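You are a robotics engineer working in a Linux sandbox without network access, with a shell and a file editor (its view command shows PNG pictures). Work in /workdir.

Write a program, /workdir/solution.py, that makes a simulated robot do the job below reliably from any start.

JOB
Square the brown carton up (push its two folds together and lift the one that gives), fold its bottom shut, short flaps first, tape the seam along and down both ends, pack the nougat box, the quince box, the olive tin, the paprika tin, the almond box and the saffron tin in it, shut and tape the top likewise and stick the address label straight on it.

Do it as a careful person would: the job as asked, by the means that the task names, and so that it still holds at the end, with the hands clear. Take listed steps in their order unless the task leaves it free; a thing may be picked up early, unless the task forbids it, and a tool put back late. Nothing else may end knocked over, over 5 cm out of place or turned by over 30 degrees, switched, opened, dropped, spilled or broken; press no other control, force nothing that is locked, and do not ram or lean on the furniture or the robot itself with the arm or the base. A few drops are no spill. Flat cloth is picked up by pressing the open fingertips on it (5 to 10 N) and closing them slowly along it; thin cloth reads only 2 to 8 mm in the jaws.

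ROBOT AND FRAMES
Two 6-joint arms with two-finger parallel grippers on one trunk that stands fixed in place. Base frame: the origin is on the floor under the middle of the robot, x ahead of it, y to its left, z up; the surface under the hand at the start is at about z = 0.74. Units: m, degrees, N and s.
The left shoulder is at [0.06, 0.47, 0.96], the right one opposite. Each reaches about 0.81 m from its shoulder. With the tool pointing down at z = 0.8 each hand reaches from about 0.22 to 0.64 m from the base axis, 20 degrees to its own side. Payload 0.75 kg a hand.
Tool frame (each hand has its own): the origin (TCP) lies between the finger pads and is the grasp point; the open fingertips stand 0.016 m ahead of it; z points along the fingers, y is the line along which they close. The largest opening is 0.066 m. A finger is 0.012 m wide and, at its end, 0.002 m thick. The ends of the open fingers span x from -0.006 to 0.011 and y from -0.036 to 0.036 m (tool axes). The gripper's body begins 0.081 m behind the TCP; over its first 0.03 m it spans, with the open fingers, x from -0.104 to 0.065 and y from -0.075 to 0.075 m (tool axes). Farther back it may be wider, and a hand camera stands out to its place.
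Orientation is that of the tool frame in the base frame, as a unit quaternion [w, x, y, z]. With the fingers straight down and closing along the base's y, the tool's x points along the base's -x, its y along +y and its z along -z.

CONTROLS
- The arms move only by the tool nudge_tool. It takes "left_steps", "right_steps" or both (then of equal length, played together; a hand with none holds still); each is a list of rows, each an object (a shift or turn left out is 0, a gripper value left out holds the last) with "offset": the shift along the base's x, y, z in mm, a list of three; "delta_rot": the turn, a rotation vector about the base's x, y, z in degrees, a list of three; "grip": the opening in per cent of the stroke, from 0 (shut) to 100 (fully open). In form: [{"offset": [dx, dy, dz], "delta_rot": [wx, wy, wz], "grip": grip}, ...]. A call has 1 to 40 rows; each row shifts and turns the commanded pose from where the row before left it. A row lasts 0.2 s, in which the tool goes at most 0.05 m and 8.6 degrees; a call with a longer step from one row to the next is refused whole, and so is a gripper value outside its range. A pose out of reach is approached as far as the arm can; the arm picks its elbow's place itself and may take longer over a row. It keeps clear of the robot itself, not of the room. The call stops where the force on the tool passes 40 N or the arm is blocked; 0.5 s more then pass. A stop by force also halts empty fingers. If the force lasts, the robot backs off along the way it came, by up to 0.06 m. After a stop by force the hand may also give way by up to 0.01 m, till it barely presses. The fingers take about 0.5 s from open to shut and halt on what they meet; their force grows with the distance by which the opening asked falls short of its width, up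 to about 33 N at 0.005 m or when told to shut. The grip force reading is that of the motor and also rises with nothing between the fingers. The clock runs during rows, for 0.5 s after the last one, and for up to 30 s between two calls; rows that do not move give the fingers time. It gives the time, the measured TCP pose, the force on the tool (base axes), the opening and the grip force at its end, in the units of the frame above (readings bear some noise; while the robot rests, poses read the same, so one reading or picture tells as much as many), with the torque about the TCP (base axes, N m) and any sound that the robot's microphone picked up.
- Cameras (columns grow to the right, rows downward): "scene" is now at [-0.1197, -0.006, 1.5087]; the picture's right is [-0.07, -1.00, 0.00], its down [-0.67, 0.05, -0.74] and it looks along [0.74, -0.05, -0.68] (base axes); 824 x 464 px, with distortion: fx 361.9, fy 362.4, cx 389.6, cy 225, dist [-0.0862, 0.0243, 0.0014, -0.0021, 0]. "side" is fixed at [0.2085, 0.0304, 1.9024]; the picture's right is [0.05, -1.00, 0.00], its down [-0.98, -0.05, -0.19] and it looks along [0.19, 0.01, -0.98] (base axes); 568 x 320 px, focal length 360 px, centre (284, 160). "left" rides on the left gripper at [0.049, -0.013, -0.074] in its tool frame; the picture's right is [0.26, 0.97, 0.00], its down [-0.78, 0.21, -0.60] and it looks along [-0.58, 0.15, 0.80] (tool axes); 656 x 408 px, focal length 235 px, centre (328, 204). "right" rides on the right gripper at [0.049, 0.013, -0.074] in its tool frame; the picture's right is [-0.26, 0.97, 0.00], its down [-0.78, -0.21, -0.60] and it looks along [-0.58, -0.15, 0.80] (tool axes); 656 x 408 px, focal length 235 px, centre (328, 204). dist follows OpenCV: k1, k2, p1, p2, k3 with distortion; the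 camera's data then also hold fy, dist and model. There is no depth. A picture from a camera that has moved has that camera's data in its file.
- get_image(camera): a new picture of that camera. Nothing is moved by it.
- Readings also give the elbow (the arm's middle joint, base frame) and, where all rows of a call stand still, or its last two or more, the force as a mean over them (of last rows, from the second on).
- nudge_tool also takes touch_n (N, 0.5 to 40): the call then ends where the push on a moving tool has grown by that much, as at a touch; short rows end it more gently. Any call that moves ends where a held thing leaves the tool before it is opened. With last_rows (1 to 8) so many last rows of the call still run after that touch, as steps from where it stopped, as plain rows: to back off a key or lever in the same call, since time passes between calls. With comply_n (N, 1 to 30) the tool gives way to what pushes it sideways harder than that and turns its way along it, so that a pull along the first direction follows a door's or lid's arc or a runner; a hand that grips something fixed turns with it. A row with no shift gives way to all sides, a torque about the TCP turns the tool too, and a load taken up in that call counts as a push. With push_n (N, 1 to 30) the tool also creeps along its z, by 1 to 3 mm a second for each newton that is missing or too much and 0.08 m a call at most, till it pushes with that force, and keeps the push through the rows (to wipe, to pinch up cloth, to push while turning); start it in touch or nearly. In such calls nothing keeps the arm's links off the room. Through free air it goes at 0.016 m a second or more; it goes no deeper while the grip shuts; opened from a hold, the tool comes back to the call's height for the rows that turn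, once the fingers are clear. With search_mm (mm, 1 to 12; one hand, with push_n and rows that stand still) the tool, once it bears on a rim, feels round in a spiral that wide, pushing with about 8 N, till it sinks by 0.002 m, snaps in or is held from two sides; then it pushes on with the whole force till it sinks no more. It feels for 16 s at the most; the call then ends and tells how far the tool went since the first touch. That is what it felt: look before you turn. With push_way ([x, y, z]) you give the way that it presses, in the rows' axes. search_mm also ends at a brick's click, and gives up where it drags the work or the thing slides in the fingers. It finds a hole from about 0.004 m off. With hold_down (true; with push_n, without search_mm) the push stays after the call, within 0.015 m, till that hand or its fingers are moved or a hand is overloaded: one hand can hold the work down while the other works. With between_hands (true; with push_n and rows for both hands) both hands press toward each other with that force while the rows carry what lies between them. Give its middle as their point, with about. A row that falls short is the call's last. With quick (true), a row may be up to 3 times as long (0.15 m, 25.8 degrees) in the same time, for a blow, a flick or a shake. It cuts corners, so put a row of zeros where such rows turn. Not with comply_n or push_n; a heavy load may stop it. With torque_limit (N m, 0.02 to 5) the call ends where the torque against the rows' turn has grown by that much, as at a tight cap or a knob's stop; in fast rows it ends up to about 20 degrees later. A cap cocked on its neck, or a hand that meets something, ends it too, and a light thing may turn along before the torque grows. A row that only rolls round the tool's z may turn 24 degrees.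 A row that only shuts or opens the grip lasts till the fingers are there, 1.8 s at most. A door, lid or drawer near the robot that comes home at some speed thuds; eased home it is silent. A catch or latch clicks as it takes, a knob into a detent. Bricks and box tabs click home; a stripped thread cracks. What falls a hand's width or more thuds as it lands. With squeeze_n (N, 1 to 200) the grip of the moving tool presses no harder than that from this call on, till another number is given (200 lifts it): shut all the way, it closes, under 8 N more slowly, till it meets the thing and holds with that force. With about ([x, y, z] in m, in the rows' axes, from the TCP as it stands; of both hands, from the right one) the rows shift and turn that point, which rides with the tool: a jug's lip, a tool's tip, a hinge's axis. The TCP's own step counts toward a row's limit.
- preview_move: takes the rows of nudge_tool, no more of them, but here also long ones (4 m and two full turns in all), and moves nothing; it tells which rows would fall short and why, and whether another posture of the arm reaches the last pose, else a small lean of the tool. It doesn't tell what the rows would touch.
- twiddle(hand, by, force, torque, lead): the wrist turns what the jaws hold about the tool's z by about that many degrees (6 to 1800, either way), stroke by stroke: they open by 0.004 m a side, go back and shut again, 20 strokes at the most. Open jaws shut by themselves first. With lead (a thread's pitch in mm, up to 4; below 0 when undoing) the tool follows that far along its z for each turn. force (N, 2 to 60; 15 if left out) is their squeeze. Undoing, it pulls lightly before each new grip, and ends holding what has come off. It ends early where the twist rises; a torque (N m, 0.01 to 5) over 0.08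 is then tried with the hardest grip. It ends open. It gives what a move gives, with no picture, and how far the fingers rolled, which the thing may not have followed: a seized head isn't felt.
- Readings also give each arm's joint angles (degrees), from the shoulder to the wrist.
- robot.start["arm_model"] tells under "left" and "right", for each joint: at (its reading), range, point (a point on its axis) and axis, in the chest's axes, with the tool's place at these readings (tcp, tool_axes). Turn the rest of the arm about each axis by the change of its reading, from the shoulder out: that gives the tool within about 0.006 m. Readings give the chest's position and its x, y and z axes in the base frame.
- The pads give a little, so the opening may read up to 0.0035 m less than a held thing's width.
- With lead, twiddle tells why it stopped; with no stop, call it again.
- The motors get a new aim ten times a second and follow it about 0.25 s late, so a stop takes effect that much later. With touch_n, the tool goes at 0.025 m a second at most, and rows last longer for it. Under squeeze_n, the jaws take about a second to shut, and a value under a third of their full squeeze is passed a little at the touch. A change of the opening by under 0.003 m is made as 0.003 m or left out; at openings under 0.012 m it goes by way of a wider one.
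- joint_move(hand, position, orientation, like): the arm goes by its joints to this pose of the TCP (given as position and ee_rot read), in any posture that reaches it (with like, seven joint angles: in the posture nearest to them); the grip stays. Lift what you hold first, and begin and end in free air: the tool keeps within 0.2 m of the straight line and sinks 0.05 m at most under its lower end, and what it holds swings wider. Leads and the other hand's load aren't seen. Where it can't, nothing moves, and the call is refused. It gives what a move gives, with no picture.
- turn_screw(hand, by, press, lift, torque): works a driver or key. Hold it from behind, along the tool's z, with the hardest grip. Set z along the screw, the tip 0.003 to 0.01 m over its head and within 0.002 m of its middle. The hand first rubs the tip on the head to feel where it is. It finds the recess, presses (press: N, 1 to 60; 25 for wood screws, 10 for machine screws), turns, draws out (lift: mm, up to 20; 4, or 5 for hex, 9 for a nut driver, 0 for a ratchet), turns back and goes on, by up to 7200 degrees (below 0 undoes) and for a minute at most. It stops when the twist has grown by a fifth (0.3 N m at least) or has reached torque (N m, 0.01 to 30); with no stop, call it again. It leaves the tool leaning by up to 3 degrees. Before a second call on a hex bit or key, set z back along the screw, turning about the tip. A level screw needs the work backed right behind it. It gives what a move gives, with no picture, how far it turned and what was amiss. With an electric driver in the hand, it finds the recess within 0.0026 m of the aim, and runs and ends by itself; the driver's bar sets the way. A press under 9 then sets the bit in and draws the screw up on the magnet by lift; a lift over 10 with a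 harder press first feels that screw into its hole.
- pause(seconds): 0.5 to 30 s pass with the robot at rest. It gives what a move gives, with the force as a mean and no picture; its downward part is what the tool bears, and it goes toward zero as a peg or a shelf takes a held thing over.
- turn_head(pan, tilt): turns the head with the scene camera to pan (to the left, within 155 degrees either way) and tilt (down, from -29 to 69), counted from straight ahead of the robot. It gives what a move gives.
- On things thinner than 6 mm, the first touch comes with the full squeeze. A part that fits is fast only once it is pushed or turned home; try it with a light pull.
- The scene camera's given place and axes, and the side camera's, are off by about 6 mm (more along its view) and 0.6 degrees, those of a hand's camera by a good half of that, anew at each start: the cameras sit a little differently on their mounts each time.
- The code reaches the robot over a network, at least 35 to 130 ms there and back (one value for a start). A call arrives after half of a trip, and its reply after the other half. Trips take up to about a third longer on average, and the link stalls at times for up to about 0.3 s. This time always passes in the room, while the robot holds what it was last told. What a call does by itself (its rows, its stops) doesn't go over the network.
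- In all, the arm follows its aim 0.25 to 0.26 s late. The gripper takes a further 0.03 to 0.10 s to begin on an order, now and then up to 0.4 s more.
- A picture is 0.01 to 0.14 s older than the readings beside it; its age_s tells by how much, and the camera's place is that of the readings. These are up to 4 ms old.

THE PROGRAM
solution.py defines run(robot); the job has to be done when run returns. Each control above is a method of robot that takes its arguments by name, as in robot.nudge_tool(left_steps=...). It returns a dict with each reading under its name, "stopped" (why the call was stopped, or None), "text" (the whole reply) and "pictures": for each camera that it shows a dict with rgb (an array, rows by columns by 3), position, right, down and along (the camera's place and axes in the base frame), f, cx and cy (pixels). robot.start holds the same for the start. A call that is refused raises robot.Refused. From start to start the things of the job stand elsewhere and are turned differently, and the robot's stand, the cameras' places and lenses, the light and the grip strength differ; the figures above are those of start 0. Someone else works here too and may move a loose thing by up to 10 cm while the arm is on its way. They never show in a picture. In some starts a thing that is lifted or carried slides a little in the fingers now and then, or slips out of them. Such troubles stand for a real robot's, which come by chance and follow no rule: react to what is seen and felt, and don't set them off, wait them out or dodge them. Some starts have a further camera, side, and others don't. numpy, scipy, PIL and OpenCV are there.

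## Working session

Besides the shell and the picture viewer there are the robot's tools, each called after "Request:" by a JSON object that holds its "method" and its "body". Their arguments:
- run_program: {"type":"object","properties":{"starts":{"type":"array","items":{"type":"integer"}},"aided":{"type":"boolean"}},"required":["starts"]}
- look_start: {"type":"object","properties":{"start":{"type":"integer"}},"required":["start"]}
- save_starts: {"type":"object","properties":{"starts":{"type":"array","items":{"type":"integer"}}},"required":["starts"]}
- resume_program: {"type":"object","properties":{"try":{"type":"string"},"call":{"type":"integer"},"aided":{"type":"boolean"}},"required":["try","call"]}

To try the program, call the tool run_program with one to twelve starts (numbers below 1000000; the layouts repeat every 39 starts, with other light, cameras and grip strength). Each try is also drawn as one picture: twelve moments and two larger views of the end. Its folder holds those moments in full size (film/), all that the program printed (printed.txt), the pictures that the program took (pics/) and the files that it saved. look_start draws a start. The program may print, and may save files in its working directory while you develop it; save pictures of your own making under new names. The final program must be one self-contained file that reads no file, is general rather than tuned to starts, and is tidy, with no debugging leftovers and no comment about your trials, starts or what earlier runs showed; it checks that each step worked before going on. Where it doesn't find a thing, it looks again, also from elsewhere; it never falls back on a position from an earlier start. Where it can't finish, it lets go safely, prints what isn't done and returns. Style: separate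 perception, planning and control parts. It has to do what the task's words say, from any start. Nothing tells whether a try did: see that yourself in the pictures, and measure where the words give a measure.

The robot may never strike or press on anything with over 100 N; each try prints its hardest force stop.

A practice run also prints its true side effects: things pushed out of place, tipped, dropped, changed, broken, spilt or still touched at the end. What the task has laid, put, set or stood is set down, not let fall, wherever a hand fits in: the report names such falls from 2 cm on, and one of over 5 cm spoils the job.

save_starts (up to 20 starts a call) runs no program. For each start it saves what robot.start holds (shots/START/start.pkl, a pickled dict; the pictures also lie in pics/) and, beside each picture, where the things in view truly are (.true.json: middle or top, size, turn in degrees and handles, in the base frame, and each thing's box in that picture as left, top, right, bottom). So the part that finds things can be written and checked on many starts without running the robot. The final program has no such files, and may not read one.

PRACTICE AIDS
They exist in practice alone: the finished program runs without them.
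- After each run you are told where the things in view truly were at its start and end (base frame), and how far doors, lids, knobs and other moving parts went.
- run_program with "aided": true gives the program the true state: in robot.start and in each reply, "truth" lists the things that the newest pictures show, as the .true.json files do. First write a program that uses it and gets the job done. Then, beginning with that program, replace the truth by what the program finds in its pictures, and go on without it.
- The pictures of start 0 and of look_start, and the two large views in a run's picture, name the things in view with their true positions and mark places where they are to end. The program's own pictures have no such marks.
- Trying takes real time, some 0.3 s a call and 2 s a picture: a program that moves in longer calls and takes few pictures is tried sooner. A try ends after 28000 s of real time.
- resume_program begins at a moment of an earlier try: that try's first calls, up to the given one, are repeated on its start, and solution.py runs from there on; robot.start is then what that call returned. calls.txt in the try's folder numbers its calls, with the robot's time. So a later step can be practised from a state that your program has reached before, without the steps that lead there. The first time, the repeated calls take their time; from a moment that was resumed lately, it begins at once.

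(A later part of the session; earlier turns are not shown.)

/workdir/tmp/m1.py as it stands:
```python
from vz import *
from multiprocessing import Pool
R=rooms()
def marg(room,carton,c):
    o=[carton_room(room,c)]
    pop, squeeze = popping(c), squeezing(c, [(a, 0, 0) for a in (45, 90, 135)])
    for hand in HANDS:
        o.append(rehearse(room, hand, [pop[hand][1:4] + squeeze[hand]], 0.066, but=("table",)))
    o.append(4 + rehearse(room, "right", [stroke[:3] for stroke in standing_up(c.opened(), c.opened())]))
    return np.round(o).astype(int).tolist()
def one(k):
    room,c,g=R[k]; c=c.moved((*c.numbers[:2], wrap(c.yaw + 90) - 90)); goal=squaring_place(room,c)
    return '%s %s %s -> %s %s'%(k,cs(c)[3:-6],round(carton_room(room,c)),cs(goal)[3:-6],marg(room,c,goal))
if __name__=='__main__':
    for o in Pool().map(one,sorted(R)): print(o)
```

```bash
cd /workdir && sed -n 1,252p src/g_job.py
```

```text
# ======================================================================================
# Control: moving about, looking, and keeping track of the things
# ======================================================================================

SURE, PLAIN = 0.45, 0.7
MOVED = 0.015
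TAPE_SHOWS = 0.04


class Slipped(Failure):
    """A thing no longer sits in the hand as it should."""


class Worker:
    """The robot with its eyes, and what it knows of the room."""

    def __init__(self, robot):
        self.robot, self.body, self.eyes, self.room = robot, Body(robot), Eyes(robot.start), Room()
        self.arms = self.body.arms
        self.loads, self.taken = dict.fromkeys(HANDS), dict.fromkeys(HANDS)
        self.carton = self.gun = self.gun_found = self.label = None
        self.grip = GUN_GRIP
        self.goods, self.piles, self.overview = {}, dict(EMPTY), None

    def balls(self, hand):
        arm = self.arms[hand]
        return arm_balls(hand, arm.q + arm.zero, arm.opening, self.loads[hand])

    def gap_at(self, hand, but=(), opening=None):
        """A function that tells how much room a list of postures of this arm has."""
        other, opening = self.balls(OTHER[hand]), self.arms[hand].opening if opening is None else opening

        def gap(postures):
            balls = np.concatenate([arm_balls(hand, q, opening, self.loads[hand]) for q in postures])
            return min(self.room.gaps(balls, but).min(), 1 if OTHER[hand] in but else between(balls, other).min())
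        return gap

    def go_to(self, hand, q, opening=None, **options):
        """Takes an arm round everything to this posture."""
        arm = self.arms[hand]
        gap_at = self.gap_at(hand, opening=max(arm.opening, opening or 0))
        for _ in range(3):
            way = route(hand, arm.wanted + arm.zero, q, gap_at)
            if self.carrying(self.body.travel({hand: way}, grip=None if opening is None else {hand: opening}, **options)):
                return
        raise Failure(f"the {hand} arm is held up on its way")

    def park(self, *hands):
        for hand in hands:
            self.go_to(hand, PARK[hand])

    def approach(self, hand, strokes, opening=None, flips=(False,), but=()):
        """Takes the hand to the start of the best of these strokes, and returns that."""
        gap_at = self.gap_at(hand, ("carton", "table", *but), opening)
        margin, index, q = best_stroke(hand, strokes, gap_at, self.arms[hand].q, flips)
        if margin < -25:
            raise Failure(f"the {hand} hand has no room to work")
        self.go_to(hand, q, opening)
        return strokes[index]

    def line_up(self, plan, see, openings, flips=None, but=()):
        """Takes the hands to where their strokes begin, and looks whether the thing is still in its place.

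        plan() gives the strokes that each hand may choose from; see() tells how far the thing has moved.
        """
        for _ in range(4):
            ways = plan()
            chosen = {h: self.approach(h, strokes, openings[h], (flips or {}).get(h, (False,)), (*ways, *but))
                      for h, strokes in ways.items()}
            if see() < MOVED:
                return {h: most_like(chosen[h], strokes) for h, strokes in plan().items()}
        raise Failure("the thing does not stay in its place")

    def follow(self, strokes, first=0, last=None, **options):
        """Goes through some stops of each hand's stroke; False if the hands were held up."""
        stops = {h: stroke[first:last] for h, stroke in strokes.items()}
        return self.carrying(self.body.move({h: [pose for pose, _ in s] for h, s in stops.items()},
                                            {h: [push for _, push in s] for h, s in stops.items()}, **options))

    def carrying(self, outcome):
        """Passes the outcome of a move on, unless a hand has lost its load in it."""
        for hand, arm in self.arms.items():
            if self.loads[hand] is not None and (arm.opening < 0.012 or not outcome and self.body.grip(hand, 0) < 0.012):
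                self.loads[hand] = self.taken[hand] = None
                raise Slipped(f"the {hand} hand has lost what it held")
        return outcome

    def work(self, strokes, first=0, last=None, step=0.008, **options):
        """Likewise, in touch with something."""
        return self.follow(strokes, first, last, step=step, free=False, **options)

    def back_off(self, hand, *offsets):
        """The hand stops pressing and goes through these offsets from where it is."""
        return self.follow({hand: [stop(self.arms[hand].goal + offset) for offset in (0 * Z, *offsets)]}, step=0.015)

    def withdraw(self, *hands):
        """The hands stop pressing and draw back, upward along their fingers."""
        tools = {h: self.arms[h].goal for h in hands}
        self.follow({h: [stop(tool + (Z * 0.5 - tool.R[:, 2]) * back) for back in (0, 0.05)] for h, tool in tools.items()}, step=0.012)

    def grasp(self, strokes, force, load=None):
        """Shuts the hand on a thing, at stop 2 of its stroke."""
        (hand, stroke), = strokes.items()
        self.body.grip(hand, 0, squeeze_n=force)
        self.loads[hand], self.taken[hand] = load, stroke

    def release(self, hand, opening):
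        self.loads[hand] = self.taken[hand] = None
        self.body.grip(hand, opening)

    def let_go(self):
        """Puts back what the hands hold, and takes them out of the way."""
        for hand in reversed(HANDS):
            with contextlib.suppress(Failure, self.robot.Refused):
                self.back_off(hand, Z * 0.04)
            with contextlib.suppress(Failure, self.robot.Refused):
                if self.taken[hand]:
                    strokes = {hand: self.taken[hand][::-1]}
                    self.approach(hand, [strokes[hand]], flips=(False, True), but=set(self.room.things) - {"platform"})
                    self.work(strokes, 1, -2)
                    self.release(hand, self.arms[hand].opening + 0.014)
                    self.follow(strokes, -2)
                self.park(hand)

    def hold(self, seconds):
        self.body.take(self.robot.pause(seconds=seconds))

    def look(self, name="scene", hiding=HANDS):
        picture = self.robot.get_image(camera=name)["pictures"][name]
        read = {h: arm.q for h, arm in self.arms.items()}
        return self.eyes.view(name, picture, read, np.concatenate([self.balls(h) for h in hiding]))

    def look_closely(self, hand, points, height=0.2, offsets=(0.05, 0.12), aside=0):
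        """A picture of these points by the hand's camera."""
        postures = viewpoints(hand, self.eyes.mounts[hand], np.atleast_2d(points), (height, height + 0.05), offsets,
                              self.gap_at(hand), aside)
        if not postures:
            raise Failure(f"the {hand} camera finds no place to look from")
        self.go_to(hand, min(postures, key=lambda q: norm(q - self.arms[hand].q)), rest=1)
        return self.look(hand)

    def idle_hand(self):
        return min(HANDS, key=lambda h: norm(self.arms[h].push) + bool(self.taken[h]))

    def seek(self, name, find, view, hand, middle):
        """What find makes of the view or, if that is not sure, of what the hand sees from above."""
        thing, score = find(view)
        for height in (0.33, 0.24):
            if score < SURE:
                thing, score = max((thing, score), find(self.look_closely(hand, middle, height)), key=lambda item: item[1])
        if score < SURE / 2:
            raise Failure(f"the {name} is not to be seen")
        return thing

    def note_carton(self, carton):
        self.carton, self.room.things["carton"] = carton, carton.parts()

    def note_gun(self, gun):
        self.gun, self.room.things["gun"] = gun, whole_gun(gun)

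    def note_feeder(self, parts):
        self.label, self.room.things["feeder"] = parts[0], parts

    def note_goods(self, name, box):
        self.goods[name], self.room.things[name] = box, [box]

    def see_carton(self, flaps=None, radius=0.02):
        """Looks at the carton; returns how far it is from where it was expected."""
        expected, view = self.carton, self.look()
        carton, backing = find_carton(expected, view, radius, flaps)
        if backing < PLAIN:
            carton, backing = max((carton, backing), *(find_carton(expected, view, other, flaps) for other in (0.004, 0.13)),
                                  key=lambda item: item[1])
        if backing < SURE / 2:
            carton = self.seek("carton", lambda v: find_carton(expected, v, 0.13, flaps), self.look(), self.idle_hand(), expected.middle)
        self.note_carton(carton)
        return carton.gap(expected)

    def see_which(self, *expected):
        """Notes the carton as the first of these that the picture bears out about as well as any."""
        view = self.look()
        for radius in (0.04, 0.15):
            found = [find_carton(guess, view, radius) for guess in expected]
            best = max(backing for _, backing in found)
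            if best > 0.75:
                break
        self.note_carton(next(carton for carton, backing in found if backing > best - 0.05))
        return self.carton

    def see_lying_carton(self):
        self.note_carton(find_lying_carton(self.carton, self.look())[0])

    def see_gun(self):
        expected = self.gun @ GUN_CENTRE
        gun, score = find_gun(self.look(), expected, 0.13)
        if norm(gun @ GUN_CENTRE - expected) < 0.025 or score < SURE:
            return 0
        self.note_gun(gun)
        self.see_gun_closely()
        return norm(gun @ GUN_CENTRE - expected)

    def see_gun_closely(self):
        for _ in range(3):
            middle, view = self.gun @ GUN_CENTRE, self.look_closely("right", self.gun @ GUN_BALLS[:, :3], 0.22)
            gun, backing = gun_close_up(self.gun, view)
            if backing > SURE:
                return self.note_gun(gun)
            self.park("right")
            self.note_gun(self.seek("tape gun", lambda v: find_gun(v, middle, 0.2), self.look(), "right", middle))

    def goods_but(self, name):
        return [box for other, box in self.goods.items() if other != name]

    def see_goods(self, name):
        expected = self.goods[name]
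        box, score = box_close_up(expected, self.look("left"), self.goods_but(name))
        if score < SURE:
            box, score = find_goods(name, self.look(), expected.pose.p, 0.15, expected.pose.p[2] - expected.half[2],
                                    2 * expected.half)
        self.note_goods(name, box)
        return norm(box.pose.p - expected.pose.p) + 0.0005 * abs(wrap(yaw_of(box.pose) - yaw_of(expected.pose), 180))

    def see_feeder_closely(self):
        middle = self.label.pose.p
        view = self.look_closely("right", middle, 0.2)
        self.note_feeder(self.seek("label feeder", lambda v: find_feeder([v], middle, 0.13), view, "right", middle))

    def see_feeder(self):
        parts, backing = feeder_close_up(self.label, self.look("right"))
        if backing < SURE:
            self.see_feeder_closely()
            return MOVED
        self.note_feeder(parts)
        return 0

    def see_gun_in_hand(self, on_lid=False):
        """Notes how the gun sits in the jaws now; raises Slipped if it cannot be worked with like that."""
        arm = self.arms["right"]
        gun, score = find_held_gun(arm.pose @ self.grip.inverse(), self.grip.p, self.look(hiding=("left",)), self.carton.parts())
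        if score > 0.5:
            gap = gun.p[2] - self.carton.top[2] - ROLLER
            self.grip = (gun - Z * min(gap, 0.004) * on_lid).inverse() @ arm.pose
        if self.grip.p[2] > GUN_GRIP.p[2] + 0.014 or self.grip.gap(GUN_GRIP)[1] > 16:
            raise Slipped("the tape gun has slid in the hand")


# ======================================================================================
# Control: the steps of the job
# ======================================================================================
```

```bash
cd /workdir && sed -n 553,712p src/g_job.py && sed -n 805,874p src/g_job.py
```

```text
        miss = self.arms["left"].pose.p - spanning(self.carton)[-1][0].p
        return abs(miss @ self.carton.w) < 0.012 and miss[2] < 0.006

    def take_gun(self):
        strokes = self.line_up(lambda: {"right": [fetching_gun(self.gun, GUN_GRIP)]}, self.see_gun, {"right": 0.036},
                               {"right": (False, True)}, ("gun",))
        self.follow(strokes, 1, 2)
        self.body.settle("right")
        self.follow(strokes, 2, 3, step=0.012)
        self.body.settle("right")
        self.grasp(strokes, 200, GUN_LOAD)
        self.grip = GUN_GRIP - X * GUN_SAG
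        del self.room.things["gun"]
        self.work(strokes, 3, step=0.02)

    def put_gun_down(self):
        """Lays the gun in its place, if it is still in the hand, and looks where it lies."""
        arm = self.arms["right"]
        with contextlib.suppress(Slipped):
            if self.loads["right"] is not None:
                strokes = {"right": fetching_gun(self.room.gun_home, self.grip + X * GUN_SAG)[::-1]}
                self.approach("right", [strokes["right"]], flips=(False, True))
                self.follow(strokes, 1, 2)
                self.body.settle("right")
                self.work(strokes, 2, 4, step=0.006)
        gun = arm.pose @ self.grip.inverse()
        self.note_gun(lying_gun((*(gun @ GUN_CENTRE)[:2], yaw_of(gun))))
        self.release("right", 0.036)
        self.follow({"right": [stop(arm.goal - arm.goal.R[:, 2] * back + Z * up) for back, up in ((0.035, 0), (0.06, 0.03))]})
        self.see_gun_closely()

    def put_gun_back(self):
        for _ in range(4):
            self.put_gun_down()
            if gun_gap(self.gun, self.room.gun_home) < 0.4:
                return self.park("right")
            with contextlib.suppress(Slipped):
                self.take_gun()
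        raise Failure("the tape gun does not come back to its place")

    def move_gun(self):
        with contextlib.suppress(Slipped):
            self.take_gun()
        self.put_gun_back()

    def roll(self, leg, lead=0, step=0.008):
        holding = self.arms["left"].pose.p
        self.work({"right": taping(self.carton, self.grip, leg, lead=lead)}, step=step)
        if norm(self.arms["left"].pose.p - holding) > 0.012:
            raise Slipped("the carton has given way under the tape gun")

    def steer(self, leg):
        """Puts the roller where this leg ends, however the gun has moved in the jaws."""
        for _ in range(3):
            self.see_gun_in_hand()
            end = taping(self.carton, self.grip, leg)[-1:]
            if norm((end[0][0] @ self.grip.inverse()).p - (self.arms["right"].pose @ self.grip.inverse()).p) < 0.006:
                return
            self.work({"right": end})

    def press_on(self, legs, way, force, most):
        """Leads the roller into an end of the carton, so that the wrist feels it all along; returns how far it is led."""
        arm, lead = self.arms["right"], 0.009
        free, lever = arm.twist, cross((arm.pose @ self.grip.inverse()).p - arm.pose.p, way) @ arm.pose.R[:, 2]
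        for leg in legs:
            for _ in range(4):
                self.roll(leg, lead)
                lack = force - (free - arm.twist) / lever
                if -2.5 < lack < 0.8 or lack > 0 and lead >= most:
                    break
                lead = min(lead + np.clip(lack / 350, -0.004, 0.005), most)
        return lead

    def ready_gun(self):
        """Brings the gun over the far end, with a new grip if it slides on the way."""
        for _ in range(5):
            try:
                self.take_gun()
                self.approach("right", [taping(self.carton, self.grip, *TAPING)], but=("left",))
                self.body.settle("right")
                return self.steer("over the far end")
            except Slipped:
                self.put_gun_down()
        raise Failure("the tape gun does not stay in the hand")

    def lay_tape(self):
        """One strip, without lifting the roller."""
        self.roll("behind the far end", step=0.015)
        self.steer("behind the far end")
        self.roll("up the far end", self.press_on(["onto the far end"], -self.carton.u, 4.6, 0.015))
        self.see_gun_in_hand(True)
        self.roll("to the left hand")
        self.see_gun_in_hand(True)
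        self.pin()
        if gapes(self.carton, self.look()):
            raise Slipped("the right flap has come up beside the tape gun")
        for leg in ("past the middle", "to the near edge"):
            self.roll(leg)
            self.see_gun_in_hand(True)
        self.roll("round the near edge")
        self.steer("round the near edge")
        self.press_on([("near end", depth) for depth in NEAR_DEPTHS], self.carton.u, 3.6, 0.023)
        self.roll("off", step=0.015)

    def tape(self):
        for _ in range(4):
            self.ready_gun()
            try:
                self.lay_tape()
            except Slipped:
                with contextlib.suppress(Slipped):
                    self.lift_gun_off()
            self.back_off("left", self.carton.w * 0.04 + Z * 0.04)
            self.park("left")
            self.put_gun_back()
            self.see_carton(radius=0.04)
            if self.is_taped():
                return
            self.see_carton(dict.fromkeys((LEFT, RIGHT), (10, 90)), 0.04)
            self.shut_long_flaps()
        raise Failure("the tape does not take")

    def lift_gun_off(self):
        roller = (self.arms["right"].pose @ self.grip.inverse()).p - self.carton.top
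        out = self.carton.u * np.sign(roller @ self.carton.u) * 0.012 * (roller[2] < 0)
        self.room.things["carton"] = self.carton.with_flaps({LEFT: 35, RIGHT: 35}).parts()
        self.back_off("right", out, out + Z * (0.06 - roller[2]))

    def is_taped(self):
        c, view = self.carton, self.look()
        if min(tape_on_lid(c, view), tape_on_end(c, view, NEAR)) < TAPE_SHOWS:
            return False
        view = self.look_closely("left", c.top + c.u * 0.109 - Z * 0.025, 0.08, (0.02, 0.05), c.u * 0.14 + c.w * 0.07)
        self.park("left")
        return tape_on_end(c, view, FAR) > TAPE_SHOWS

    def pin(self):
        """The left hand makes way for the tape gun."""
        left = self.arms["left"].goal
        self.follow({"left": [stop(left), stop(left + Z * 0.015 + self.carton.w * 0.03), pinning(self.carton)[0]]})
        self.body.grip("left", 0.012)
        self.see_carton()
        self.work({"left": pinning(self.carton)}, 1)

    def turn_over(self):
        for _ in range(3):
            self.bring_to(packing_station, 33)
            goal = packing_station(self.room, self.carton)
            strokes = self.line_up(lambda: one_way(turning_over(self.carton, goal)), self.see_carton,
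                                   {"left": 0.066, "right": 0}, {"left": (True,)})
            self.follow(strokes, 1, 2)
            self.body.settle(*HANDS)
            self.work(strokes, 2, 4, step=0.004)
            self.work(strokes, 4, -3, step=0.012, turn=5)
            self.follow(strokes, -3)
            self.park(*HANDS)
            if self.see_which(Carton(*goal.numbers[:3], 180 - self.carton.corner, UPRIGHT), self.carton).stance == UPRIGHT:
                return self.see_carton(dict.fromkeys(range(4), (-24, 24)))
        raise Failure("the carton does not turn over")

        self.fold_short_flaps()
        self.raise_long_flaps()
        self.shut_long_flaps()

    def take_label(self):
        """Returns how the label lies in the hand: which side is up, and how far it is turned."""
        self.see_feeder_closely()
        for _ in range(4):
            strokes = self.line_up(lambda: {"right": peeling(self.label)}, self.see_feeder, {"right": 0.03},
                                   {"right": (False, True)}, ("feeder",))
            self.follow(strokes, 1, 2)
            self.body.settle("right")
            self.follow(strokes, 2, 3, step=0.01)
            self.body.settle("right")
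            tool = self.arms["right"].pose
            self.grasp(strokes, 200)
            self.work(strokes, 3, 4, step=0.006)
            self.follow(strokes, 4, step=0.015)
            self.park("right")
            if not is_white(self.look(), self.label.pose @ (X * 0.02)):
                return np.sign(tool.R[2, 1]), wrap(atan2d(tool.R[1, 2], tool.R[0, 2]) - yaw_of(self.label.pose))
            self.release("right", 0.03)
        raise Failure("the label does not come off")

    def stick_label(self):
        side, skew = self.take_label()
        strokes = self.line_up(lambda: {"right": laying(self.carton, side, skew)}, self.see_carton, {"right": None},
                               {"right": (False, True)})
        self.follow(strokes, 1, 2)
        self.body.settle("right")
        self.work(strokes, 2, 6, step=0.005)
        self.approach("left", [dabbing(self.carton, 0.02)], 0.02, but=("right",))
        self.work({"left": dabbing(self.carton, 0.02)}, 1, 4, step=0.005)
        self.release("right", 0.008)
        self.work(strokes, 6, 7, step=0.005)
        self.follow(strokes, 7)
        self.work({"left": dabbing(self.carton, 0.02)}, 4)
        for along in (-0.03, -0.018, 0.008, 0.03):
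            self.work({"left": dabbing(self.carton, along)}, 1)
        self.back_off("left", Z * 0.03)
        self.park(*HANDS)
        if not is_white(self.look(), self.carton.top + self.carton.w * LABEL_ASIDE + self.carton.u * 0.01):
            raise Failure("the label is not on the lid")

    def return_gun(self):
        """A gun that was laid aside goes back to where it was found."""
        if gun_gap(self.gun, self.gun_found) > 0.75:
            self.room.gun_home = self.gun_found
            self.bring_to(clear_of_gun, 33)
            self.move_gun()

    def steps(self):
        return [("finding the things", self.survey), ("squaring the carton up", self.square_up),
                ("standing it bottom up", self.stand_up), ("folding the bottom shut", self.shut_bottom),
                ("taping the bottom", self.tape), ("turning the carton over", self.turn_over),
                ("packing the goods", self.pack_all), ("folding the top shut", self.shut_top),
                ("taping the top", self.tape), ("sticking the label on", self.stick_label),
                ("putting the tape gun back", self.return_gun)]


def run(robot):
    job = Job(robot)
    steps = job.steps()
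    try:
        while steps:
            steps[0][1]()
            del steps[0]
    except (Failure, robot.Refused) as failure:
        job.let_go()
        print(f"Stopped because {failure}. Not done: {', '.join(name for name, _ in steps)}.")
```

```bash
cd /workdir && sed -n 88,141p src/e_plan.py && sed -n 425,484p src/e_plan.py && sed -n 530,608p src/e_plan.py && sed -n 668,760p src/e_plan.py
```

```text
    return tour[1:]


# A stroke is a list of stops of one tool: its pose, and the force and torque that it exerts there.

def wrench(force, lever=(0, 0, 0)):
    """A force that the tool exerts at this offset from the TCP, with its torque."""
    return np.r_[force, cross(lever, force)]


def stop(pose, force=0 * Z):
    return pose, wrench(force, pose.R[:, 2] * TIP)


def rate(hand, stroke, gap_at, flipped=False):
    """The least margin along a stroke, in degrees and millimetres alike, and its first posture."""
    q = inverse(hand, stroke[0][0])
    postures = [flip(q) if flipped and q is not None else q]
    for pose, _ in stroke[1:]:
        postures.append(None if postures[-1] is None else inverse(hand, pose, postures[-1]))
    if postures[-1] is None:
        return -99.0, None
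    joints = min(min(joint_margin(q), abs(q[4]) - 10, q[2] - 30) for q in postures)
    joints -= 25 * (min(map(joint_margin, postures)) < -1.5)
    return min(joints, 1000 * gap_at(postures), *(1000 * platform_gap(pose) for pose, _ in stroke)), postures[0]


def best_stroke(hand, strokes, gap_at, near, flips=(False,), enough=12):
    """The margin, index and first posture of the best of these strokes; earlier ones are preferred."""
    rated = [(*rate(hand, stroke, gap_at, flipped), i) for i, stroke in enumerate(strokes) for flipped in flips]
    margin, q, i = max(rated, key=lambda r: -99 if r[1] is None else
                       min(r[0], enough) - 0.01 * np.abs(r[1] - near).max() - 3 * r[2] / len(strokes))
    return margin, i, q


def most_like(stroke, strokes):
    return min(strokes, key=lambda other: sum(np.dot(stroke[i][0].gap(other[i][0]), (500, 1)) for i in (0, -1)))


def leaning(toward, tilt):
    """The direction that points down, and by tilt toward a level direction."""
    return -Z * cosd(tilt) + toward * sind(tilt)


def within_reach(hand, point, z):
    """z, leant away from the shoulder till the wrist is well within reach."""
    away = unit((point - SHOULDER[hand]) * (1, 1, 0))
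    for _ in range(60):
        if norm(point - z * (HAND_LENGTH + TIP) - SHOULDER[hand]) < 0.575:
            break
        z = unit(z + away * 0.02)
    return z


# ======================================================================================
# Planning: the strokes with the tape gun, the goods and the label
# ======================================================================================

GUN_GRIP = Pose(vec(-0.179, 0.0325, -0.004), rot_y(-42) @ DOWN)
GUN_WEIGHT, GUN_MIDDLE = 2.8, vec(-0.12, 0.049, 0)
GUN_SAG = 0.007  # how much lower it hangs than the joints tell


def gun_stop(gun, grip, force=0 * Z):
    """The stop that has the gun at this pose, carried, and exerting this force with its roller."""
    tool = gun @ grip
    return tool, wrench(Z * GUN_WEIGHT, gun @ GUN_MIDDLE - tool.p) + wrench(force, gun.p - tool.p)


def fetching_gun(gun, grip):
    """The gun is gripped at stop 2; backward, this puts it down."""
    tool = gun @ grip
    return [stop(tool - tool.R[:, 2] * 0.06 + Z * 0.03), stop(tool - tool.R[:, 2] * 0.035), stop(tool)] + [
        gun_stop(gun + Z * height, grip) for height in (0.003, 0.02, 0.1)]


NEAR_DEPTHS = (20, 31, 42, 53, 62)

# The roller's middle along the seam and above the lid; the way it is led into an end and its push
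# on the lid; the gun's pitch, and its slew, which keeps the side plate off the far edge.
TAPING = {
    "over the far end": [(-0.135, 0.03, 0, 0, 62, 2)],
    "behind the far end": [(-0.139, 0, 0, 0, 68, 2), (-0.136, -0.04, 0, 0, 74, 2)],
    "onto the far end": [(-0.125, -0.04, 1, 0, 78, 2)],
    "up the far end": [(-0.125, -0.024, 1, 0, 75, 2), (-0.123, -0.004, 1, 0, 71, 1), (-0.12, 0.009, 0.8, 0, 68, 0),
                       (-0.112, 0.015, 0.6, 0, 67, 0), (-0.103, 0.014, 0.3, 0, 66, 0), (-0.092, 0.01, 0, 4.5, 66, 0)],
    "to the left hand": [(-0.046, 0.01, 0, 4.5, 66, 0)],
    "past the middle": [(0.035, 0.01, 0, 4.5, 56, 0)],
    "to the near edge": [(0.09, 0.01, 0, 4, 44, 0)],
    "round the near edge": [(0.11, 0.01, 0, 3.5, 40, 0), (0.121, 0.007, 0, 2, 38, 0), (0.127, -0.002, 0, 1, 37, 0),
                            (0.128, -0.019, 0, 0, 35, 0)],
    **{("near end", depth): [(0.121, -depth / 1000, -1, 0, 35, 0)] for depth in NEAR_DEPTHS},
    "off": [(0.135, -0.05, 0, 0, 38, 0), (0.142, -0.02, 0, 0, 42, -3), (0.14, 0.02, 0, 0, 45, -8), (0.135, 0.06, 0, 0, 48, -10)],
}


def taping(carton, grip, *legs, lead=0):
    """The gun is drawn toward the robot, handle first; at the ends it is led into the wall by lead."""
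    way, stroke = -carton.u, []
    for along, above, into, down, pitch, slew in (row for leg in legs for row in TAPING[leg]):
        pitch += np.degrees(max(into * lead - 0.006, 0) / 0.18)  # the handle stays back, and the side plate with it
        nose, up = -way * cosd(pitch) - Z * sind(pitch), Z * cosd(pitch) - way * sind(pitch)
        gun = Pose(carton.top + way * (along + into * lead) + Z * above, rot_z(-slew) @ np.column_stack([nose, up, cross(nose, up)]))
        stroke.append(gun_stop(gun, grip, (0.25 * way - Z) * down))
    return stroke


STOWAGE = {  # its spot, along and across the carton; where along its length it is gripped
    "nougat box": ((0.055, -0.004), 0), "quince box": ((0, -0.028), 0.012), "olive tin": ((-0.056, 0.022), -0.012),
    "paprika tin": ((0, 0.036), -0.01), "almond box": ((0, -0.028), 0.008), "saffron tin": ((0, 0.036), -0.004),
}
EMPTY = {spot: 2 * CARD if spot[0] else CARD for spot, _ in STOWAGE.values()}  # how high the pile on each spot is


    top = over + Z * (0.96 - over.p[2]) + carton.w * max(-across, 0)
    return [stop(p) for p in (top, over, down + Z * 0.034, down, down + Z * 0.02, over + Z * 0.01, top)]


def label_pinch(skew):
    """Where fingers that come at this angle to its length hold the label: at its free end, or at a corner of that."""
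    return vec(-0.034, -0.019 * np.sign(skew) * (abs(skew) > 35), 0)


def peeling(label):
    """Ways to pinch the label and peel it off; it is pinched at stop 2. Steeper fingers would squeeze it out."""
    way, strokes = label.pose.R[:, 0], []
    for skew, pitch, side in itertools.product((0, 14, -14, 60, 75, -75), (35, 25), (1, -1)):
        coming = rot_z(skew) @ way
        tool = at_tips(label.pose @ label_pinch(skew), frame(leaning(coming, 90 - pitch), y=side * Z))
        strokes.append([stop(tool + offset) for offset in (Z * 0.04 - coming * 0.022, Z * 0.001 - coming * 0.022, 0 * Z,
                                                           way * 0.023 + Z * 0.057, way * 0.023 + Z * 0.1)])
    return strokes


LABEL_ASIDE = -0.034


def laying(carton, side, skew=0):
    """Ways to lay the label along the seam, its hanging end first; the fingers draw out after stop 5."""
    pinch, way, strokes = label_pinch(skew), heading(carton.yaw + skew), []
    held = carton.top + carton.w * LABEL_ASIDE + rot_z(carton.yaw) @ pinch + Z * 0.003
    lever = np.abs(heading(skew)) @ (LABEL / 2 + np.abs(pinch))
    for pitch in (25, 34, 43):
        poses = [at_tips(held + (way * (1 - cosd(a)) + Z * sind(a)) * lever, frame(leaning(way, 90 - pitch), y=side * Z))
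                 for a in np.linspace(pitch + 5, 0, 4)]
        strokes.append([stop(p) for p in (poses[0] + Z * 0.07, poses[0] + Z * 0.015, *poses,
                                          poses[-1] - way * 0.04 + Z * 0.004, poses[-1] - way * 0.06 + Z * 0.06)])
    return strokes


def dabbing(carton, along):
    """The left fingertips press the label on, so far from its middle."""
    pose = on_lid(carton, -along, LABEL_ASIDE, 0, 35)
    return [stop(pose + Z * 0.04), stop(pose + Z * 0.008), stop(pose), stop(pose, -Z * 5), stop(pose + Z * 0.02)]


# ======================================================================================
# Planning: where to work
# ======================================================================================

def rehearse(room, hand, strokes, opening=0.03, flips=(False,), but=(), load=None):
    """The margin of the best of these strokes, the carton and the other arm aside."""
    def gap_at(postures):
        balls = [arm_balls(hand, q, opening, load)[:-12] for q in postures]
        return room.gaps(np.concatenate(balls), ("carton", *but)).min()

    best = -99.0
    for stroke, flipped in itertools.product(strokes, flips):
        best = max(best, rate(hand, stroke, gap_at, flipped)[0])
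        if best > 15:
            break
    return best


def carton_room(room, carton):
    """How many millimetres the carton keeps from the other things."""
    corners = np.array([part.corners() for part in carton.parts()])
    points = np.concatenate([corners, (corners + corners[:, ::-1][:, [3, 2, 1, 0, 7, 6, 5, 4]]) / 2]).reshape(-1, 3)
    return 1000 * room.gaps(np.c_[points, np.zeros(len(points))], ("carton", "table")).min()


def best_place(places, cost, margins, enough=12):
    """The place of least cost, where each of its margins that is not enough costs too."""
    best = (np.inf, None)
    for place in sorted(places, key=cost):
        total = cost(place)
        for margin in margins(place) if total < best[0] else ():
            total += max(enough - margin, 0) ** 2 / 12
            if total >= best[0]:
                break
        best = min(best, (total, place), key=lambda item: item[0])
    return best[1]



GUN_LOAD = np.c_[GUN_GRIP.inverse() @ GUN_BALLS[:, :3], GUN_BALLS[:, 3]]


def fetching_room(gun, carton):
    """How many millimetres the hand that takes the gun keeps from the shut carton."""
    hand, parts = hand_balls(0.036), carton.with_flaps(dict.fromkeys(range(4), 90)).parts()
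    return 1000 * min((part.distance(pose @ hand[:, :3]) - hand[:, 3]).min()
                      for pose, _ in fetching_gun(gun, GUN_GRIP) for part in parts)


def gun_gap(gun, other):
    """How far two places of the gun are apart, as a share of what still counts as the same place."""
    return max(norm(gun @ GUN_CENTRE - other @ GUN_CENTRE) / 0.05, gun.gap(other)[1] / 30)


def gun_place(room, gun, flat):
    """Where the gun is to lie between uses: elsewhere, if it is too near the flat carton's fold or the taping station."""
    label = room.things["feeder"][0]

    def margins(g):
        then = Room(room.things | {"gun": whole_gun(g)})
        yield fetching_room(g, Carton(0.358, -0.05, 32, 90, ON_FLAPS))
        if g is not gun:
            yield 1000 * room.gaps(np.c_[g @ GUN_BALLS[:, :3], GUN_BALLS[:, 3]], ("gun", "table")).min() - 5
            yield rehearse(room, "right", [fetching_gun(g, GUN_GRIP)], 0.036, (False, True), ("gun", "table")) + 4
            yield rehearse(then, "right", peeling(label), 0.03, (False, True), ("feeder", "table"))
        yield min(squaring_margins(then, squaring_place(then, flat))) + 10

    here = vec(*(gun @ GUN_CENTRE)[:2], yaw_of(gun))
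    shifts = itertools.product((0, 0.03, 0.08, 0.12, 0.16), np.arange(0, -0.1, -0.015), (0, 15, 30, 45))
    return best_place([gun] + [lying_gun(here + shift) for shift in shifts], lambda g: 0 if g is gun else 5 + gun_gap(g, gun), margins)


def clear_of_gun(room, carton):
    """Where the finished carton leaves room for the gun to be laid in its place."""
    def margins(c):
        yield fetching_room(room.gun_home, c)
        yield carton_room(room, c) - 10

    places = [carton.moved(carton.numbers[:3] + (0, aside, 0)) for aside in np.arange(0, 0.15, 0.015)]
    return best_place(places, lambda c: 20 * norm(c.middle - carton.middle), margins)


def taping_margins(room, c):
    yield carton_room(room, c) - 10
    yield rehearse(room, "left", [spanning(c)[::7] + pinning(c)[-1:]], 0.066)
    yield rehearse(room, "right", [taping(c, GUN_GRIP - X * GUN_SAG, *TAPING)], 0.018, but=("gun",), load=GUN_LOAD)
    yield fetching_room(room.gun_home, c)
    for hand in HANDS:
        yield rehearse(room, hand, [stroke[::4] for stroke in closing(c, hand)], 0)
    if c.stance == UPRIGHT:
        yield rehearse(room, "right", [stroke[::2] for stroke in laying(c, 1)], 0.008, (True, False))


def turning_margins(room, c):
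    for hand, stroke in turning_over(Carton(*c.numbers, ON_FLAPS), c).items():
        yield rehearse(room, hand, [stroke[1::4] + stroke[-4:-1]], 0.066 * (hand == "left"), (hand == "left",), ("table",)) + 5


def packing_margins(room, c):
    splayed = c.with_flaps({LEFT: -73, RIGHT: -73})
    yield carton_room(room, splayed) - 10
    for hand in HANDS:
        yield rehearse(room, hand, [overfolding(c, hand)[::4]], 0)
        yield rehearse(room, hand, [splaying(c, hand)[::5]])
        yield rehearse(room, hand, [stroke[::4] for stroke in closing(splayed, hand, RAISED)], 0)
    yield rehearse(room, "right", [stroke[:3] for stroke in clasping(c, c, "right")], 0.048) + 5
    for name in ("nougat box", "olive tin", "almond box"):
        yield rehearse(room, "left", [stowing(name, np.array(GOODS[name][0]) / 2, c, EMPTY)[:4]], 0.05)


def stations(carton):
    grid = itertools.product(np.arange(0.355, 0.45, 0.015), np.arange(-0.135, 0.1, 0.015), (22, 28, 33, 39, 46))
    return [carton.moved(numbers) for numbers in grid]


def taping_station(room, carton):
    """Where the carton is to stand to be shut and taped."""
    def cost(c):
        return 0 if c is carton else 2.5 + 20 * norm(c.middle - carton.middle) + 0.02 * abs(c.yaw - carton.yaw)

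    return best_place([carton] + stations(carton), cost, lambda c: taping_margins(room, c))


def packing_station(room, carton):
    """Where the carton is to be turned over and packed."""
    def cost(c):
        return 60 * norm(c.middle[:2] - (0.38, -0.04)) + 0.15 * abs(c.yaw - 31)

    return best_place(stations(Carton(*carton.numbers, UPRIGHT)), cost,
                      lambda c: itertools.chain(turning_margins(room, c), packing_margins(room, c)))
```

```bash
cd /workdir && grep -n "def tape_on\|def is_white\|def gapes\|def strip_contrast" src/*.py && sed -n '/^def gapes/,$p' src/c_things.py | head -80; cat tmp/s5.py; cat dev/extra.py | head -60
```

```text
src/c_things.py:343:def gapes(carton, view):
src/c_things.py:358:def tape_on_lid(carton, view):
src/c_things.py:363:def tape_on_end(carton, view, side):
src/c_things.py:402:def is_white(view, middle):
def gapes(carton, view):
    """Whether the dark inside shows where the right flap should lie."""
    points = [carton.top + carton.u * along - carton.w * aside for along in np.linspace(-0.03, 0.02, 6) for aside in (0.03, 0.04, 0.05)]
    return np.median(sample(view.value, view.project(np.array(points))[None])) < 0.36


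def tape_contrast(view, middle, along, across):
    """How much the colour of a patch on the seam differs from that of the card on both its sides."""
    grid = np.stack(np.meshgrid(np.linspace(-0.004, 0.004, 4), np.linspace(-0.007, 0.007, 7)), -1) @ np.array([along, across])
    shades = [np.log(np.median(sample(view.rgb, view.project(middle + across * aside + grid)), (0, 1)) + 0.02)
              for aside in (-0.046, -0.009, 0.009, 0.046)]
    step = (shades[1] + shades[2] - shades[0] - shades[3]) / 2
    return norm(step - step.mean())


def tape_on_lid(carton, view):
    """Glare may hide a part of it."""
    return np.median([tape_contrast(view, carton.top + carton.u * along, carton.u, carton.w) for along in np.linspace(-0.09, 0.09, 7)])


def tape_on_end(carton, view, side):
    wall = carton.wall(side)
    return min(tape_contrast(view, wall @ vec(0, CARD / 2, HEIGHT / 2 - depth), Z, wall.R[:, 0]) for depth in (0.018, 0.03))


LABEL = vec(0.09, 0.06, 0)
LABEL_HEIGHT = TABLE + 0.0755
FEEDER = vec(0.1086, 0.118, 0.074)


def feeder_parts(x):
    """The label and the feeder under it, from the label's middle and the way into the feeder; a fourth number raises them."""
    label = Pose(vec(x[0], x[1], LABEL_HEIGHT + sum(x[3:])), rot_z(x[2]))
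    return [Box(label, LABEL / 2), Box(label @ Pose(vec(0.0425, 0, -0.0385), np.eye(3)), FEEDER / 2)]


def slate(view):
    bluish = np.maximum(ramp(view.saturation, 0.25, 0.15), ramp(np.abs(wrap(view.hue + 140)), 45, 30))
    return np.float32(ramp(view.value, 0.74, 0.6) * bluish)


def find_feeder(views, middle, radius):
    view, place = views[0], middle
    for span in (radius, 0.02):
        place, score = match(view, slate(view), feeder_parts, vec(*place[:2], LABEL_HEIGHT), span, range(-84, 85, 6), unlike=1)
    body = feeder_parts(place)[1].pose.p
    guesses = [vec(*(body - 0.0425 * heading(yaw))[:2], yaw) for yaw in place[2] + vec(0, 90, -90) if abs(yaw) < 100]
    place, _ = max((match_edges(view, feeder_parts, guess, 0.024, 12) for guess in guesses), key=lambda item: item[1])
    place, backing = fit(feeder_parts, place, (0.004, 0.004, 4), views, None, (4, 3, 2))
    return feeder_parts(place), min(2 * score, 0.3 + backing)


def feeder_close_up(label, view):
    """The feeder whose place is nearly known, also in height, and how sure that is."""
    guess = vec(*label.pose.p[:2], yaw_of(label.pose), label.pose.p[2] - LABEL_HEIGHT)
    place, backing = fit(feeder_parts, guess, (0.004, 0.004, 2, 0.004), [view], None, (8, 5, 3, 2))
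    return feeder_parts(place), backing


def is_white(view, middle):
    """Whether the label shows round this point."""
    uv = view.project(middle + np.stack(np.meshgrid(*[np.linspace(-0.012, 0.012, 7)] * 2, [0]), -1)[:, :, 0])
    return np.mean((sample(view.value, uv) > 0.72) & (sample(view.saturation, uv) < 0.16)) > 0.5


def leaflet_parts(x):
    """The leaflet on its stand, from the middle of its foot."""
    foot = Pose(vec(x[0], x[1], TABLE), rot_z(x[2]) @ rot_y(33))
    return [Box(foot @ Pose(Z * 0.158, np.eye(3)), (0.003, 0.21, 0.158))]


def find_leaflet(view):
    """By its rows of drawings on white."""
    stroke = disc(0.036 * view.focal[0])
    paper = cv2.morphologyEx(view.rgb.min(2), cv2.MORPH_CLOSE, stroke)
    drawn = ramp(paper - view.rgb.min(2), 0.15, 0.3)
    likeness = np.float32(ramp(paper, 0.6, 0.75) * ramp(cv2.morphologyEx(drawn, cv2.MORPH_CLOSE, stroke), 0.2, 0.6))
    place = vec(0.66, 0.05)
    for radius in (0.25, 0.08, 0.03):
        place, score = match(view, likeness, leaflet_parts, vec(*place[:2], TABLE), radius, range(-30, 31, 6), 0.008)
from m1 import *
def one(k):
    room,flat,g=R[k]; flat=flat.moved((*flat.numbers[:2], wrap(flat.yaw + 90) - 90)); o=[]
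    room.gun_home=h=gun_place(room,g,flat); room.things['gun']=whole_gun(h)
    for st in (ON_FLAPS,UPRIGHT):
        c=taping_station(room,Carton(.39,0,33,90,st,(85,0,85,0)))
        o.append('%s %d'%(mm(c.middle[:2]),c.yaw)); o.append(np.round(list(taping_margins(room,c))).astype(int).tolist())
    return k,round(gun_gap(h,g),1),mm((g@GUN_CENTRE)[:2]),o
if __name__=='__main__':
    for k,gap,p,o in Pool().map(one,sorted(R)): print(k,gap,p,*o) if gap or min(o[1]+o[3])<9 else None
def touch(g,c):
    """roller gap (both ends) and plate gap to the far top edge"""
    r=[((g@vec(0,0,z))-c.top)@c.u-.109-ROLLER for z in (-.025,.025)]
    a,b=g@vec(.002,-.008,-.028),g@vec(-.182,.0125,-.028); t=(c.top[2]-.003-a[2])/(b[2]-a[2])
    return 'roller %.1f %.1f plate %.1f'%(r[0]*1000,r[1]*1000,((a+(b-a)*t-c.top)@c.u-.109)*1000)
def probe(s,what):
    s.look(); t=s.seen.get('green tape gun'); c=true_carton(s.seen,s.carton,s.off); a=s.arms['right']; g=t and true_gun(t,s.off)
    F=(s.t6-a.twist)/(cross((a.pose@s.grip.inverse()).p-a.pose.p,-s.carton.u)@a.pose.R[:,2])
    log('    ',s.robot.n,what,'F %.1f w%.1f'%(F,a.opening*1000),g and gs(g,c or s.carton),g and touch(g,c or s.carton),g and grip_error(g,a.pose),c and 'c %s %.1f'%(mm([(c.middle-s.carton.middle)@s.carton.u,(c.middle-s.carton.middle)@s.carton.w]),c.yaw-s.carton.yaw),'sh',mm(a.shortfall))
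def roll(s,leg,lead=0,**k):
    if leg=='up the far end':
        for st in taping(s.carton,s.grip,leg,lead=lead): s.work({'right':[st]}); probe(s,'up')
        return
    Job.roll(s,leg,lead,**k)
    if leg=='onto the far end': probe(s,'lead %.0f'%(lead*1000))
def press_on(s,*a):
    s.t6=s.arms['right'].twist
    if a[0][0]=='onto the far end': probe(s,'free'); log('     q',s.arms['right'].q.round(),'grip force',s.body.reply.get('right_grip_force'))
    return Job.press_on(s,*a)
DevJob.roll=roll; DevJob.press_on=press_on
```

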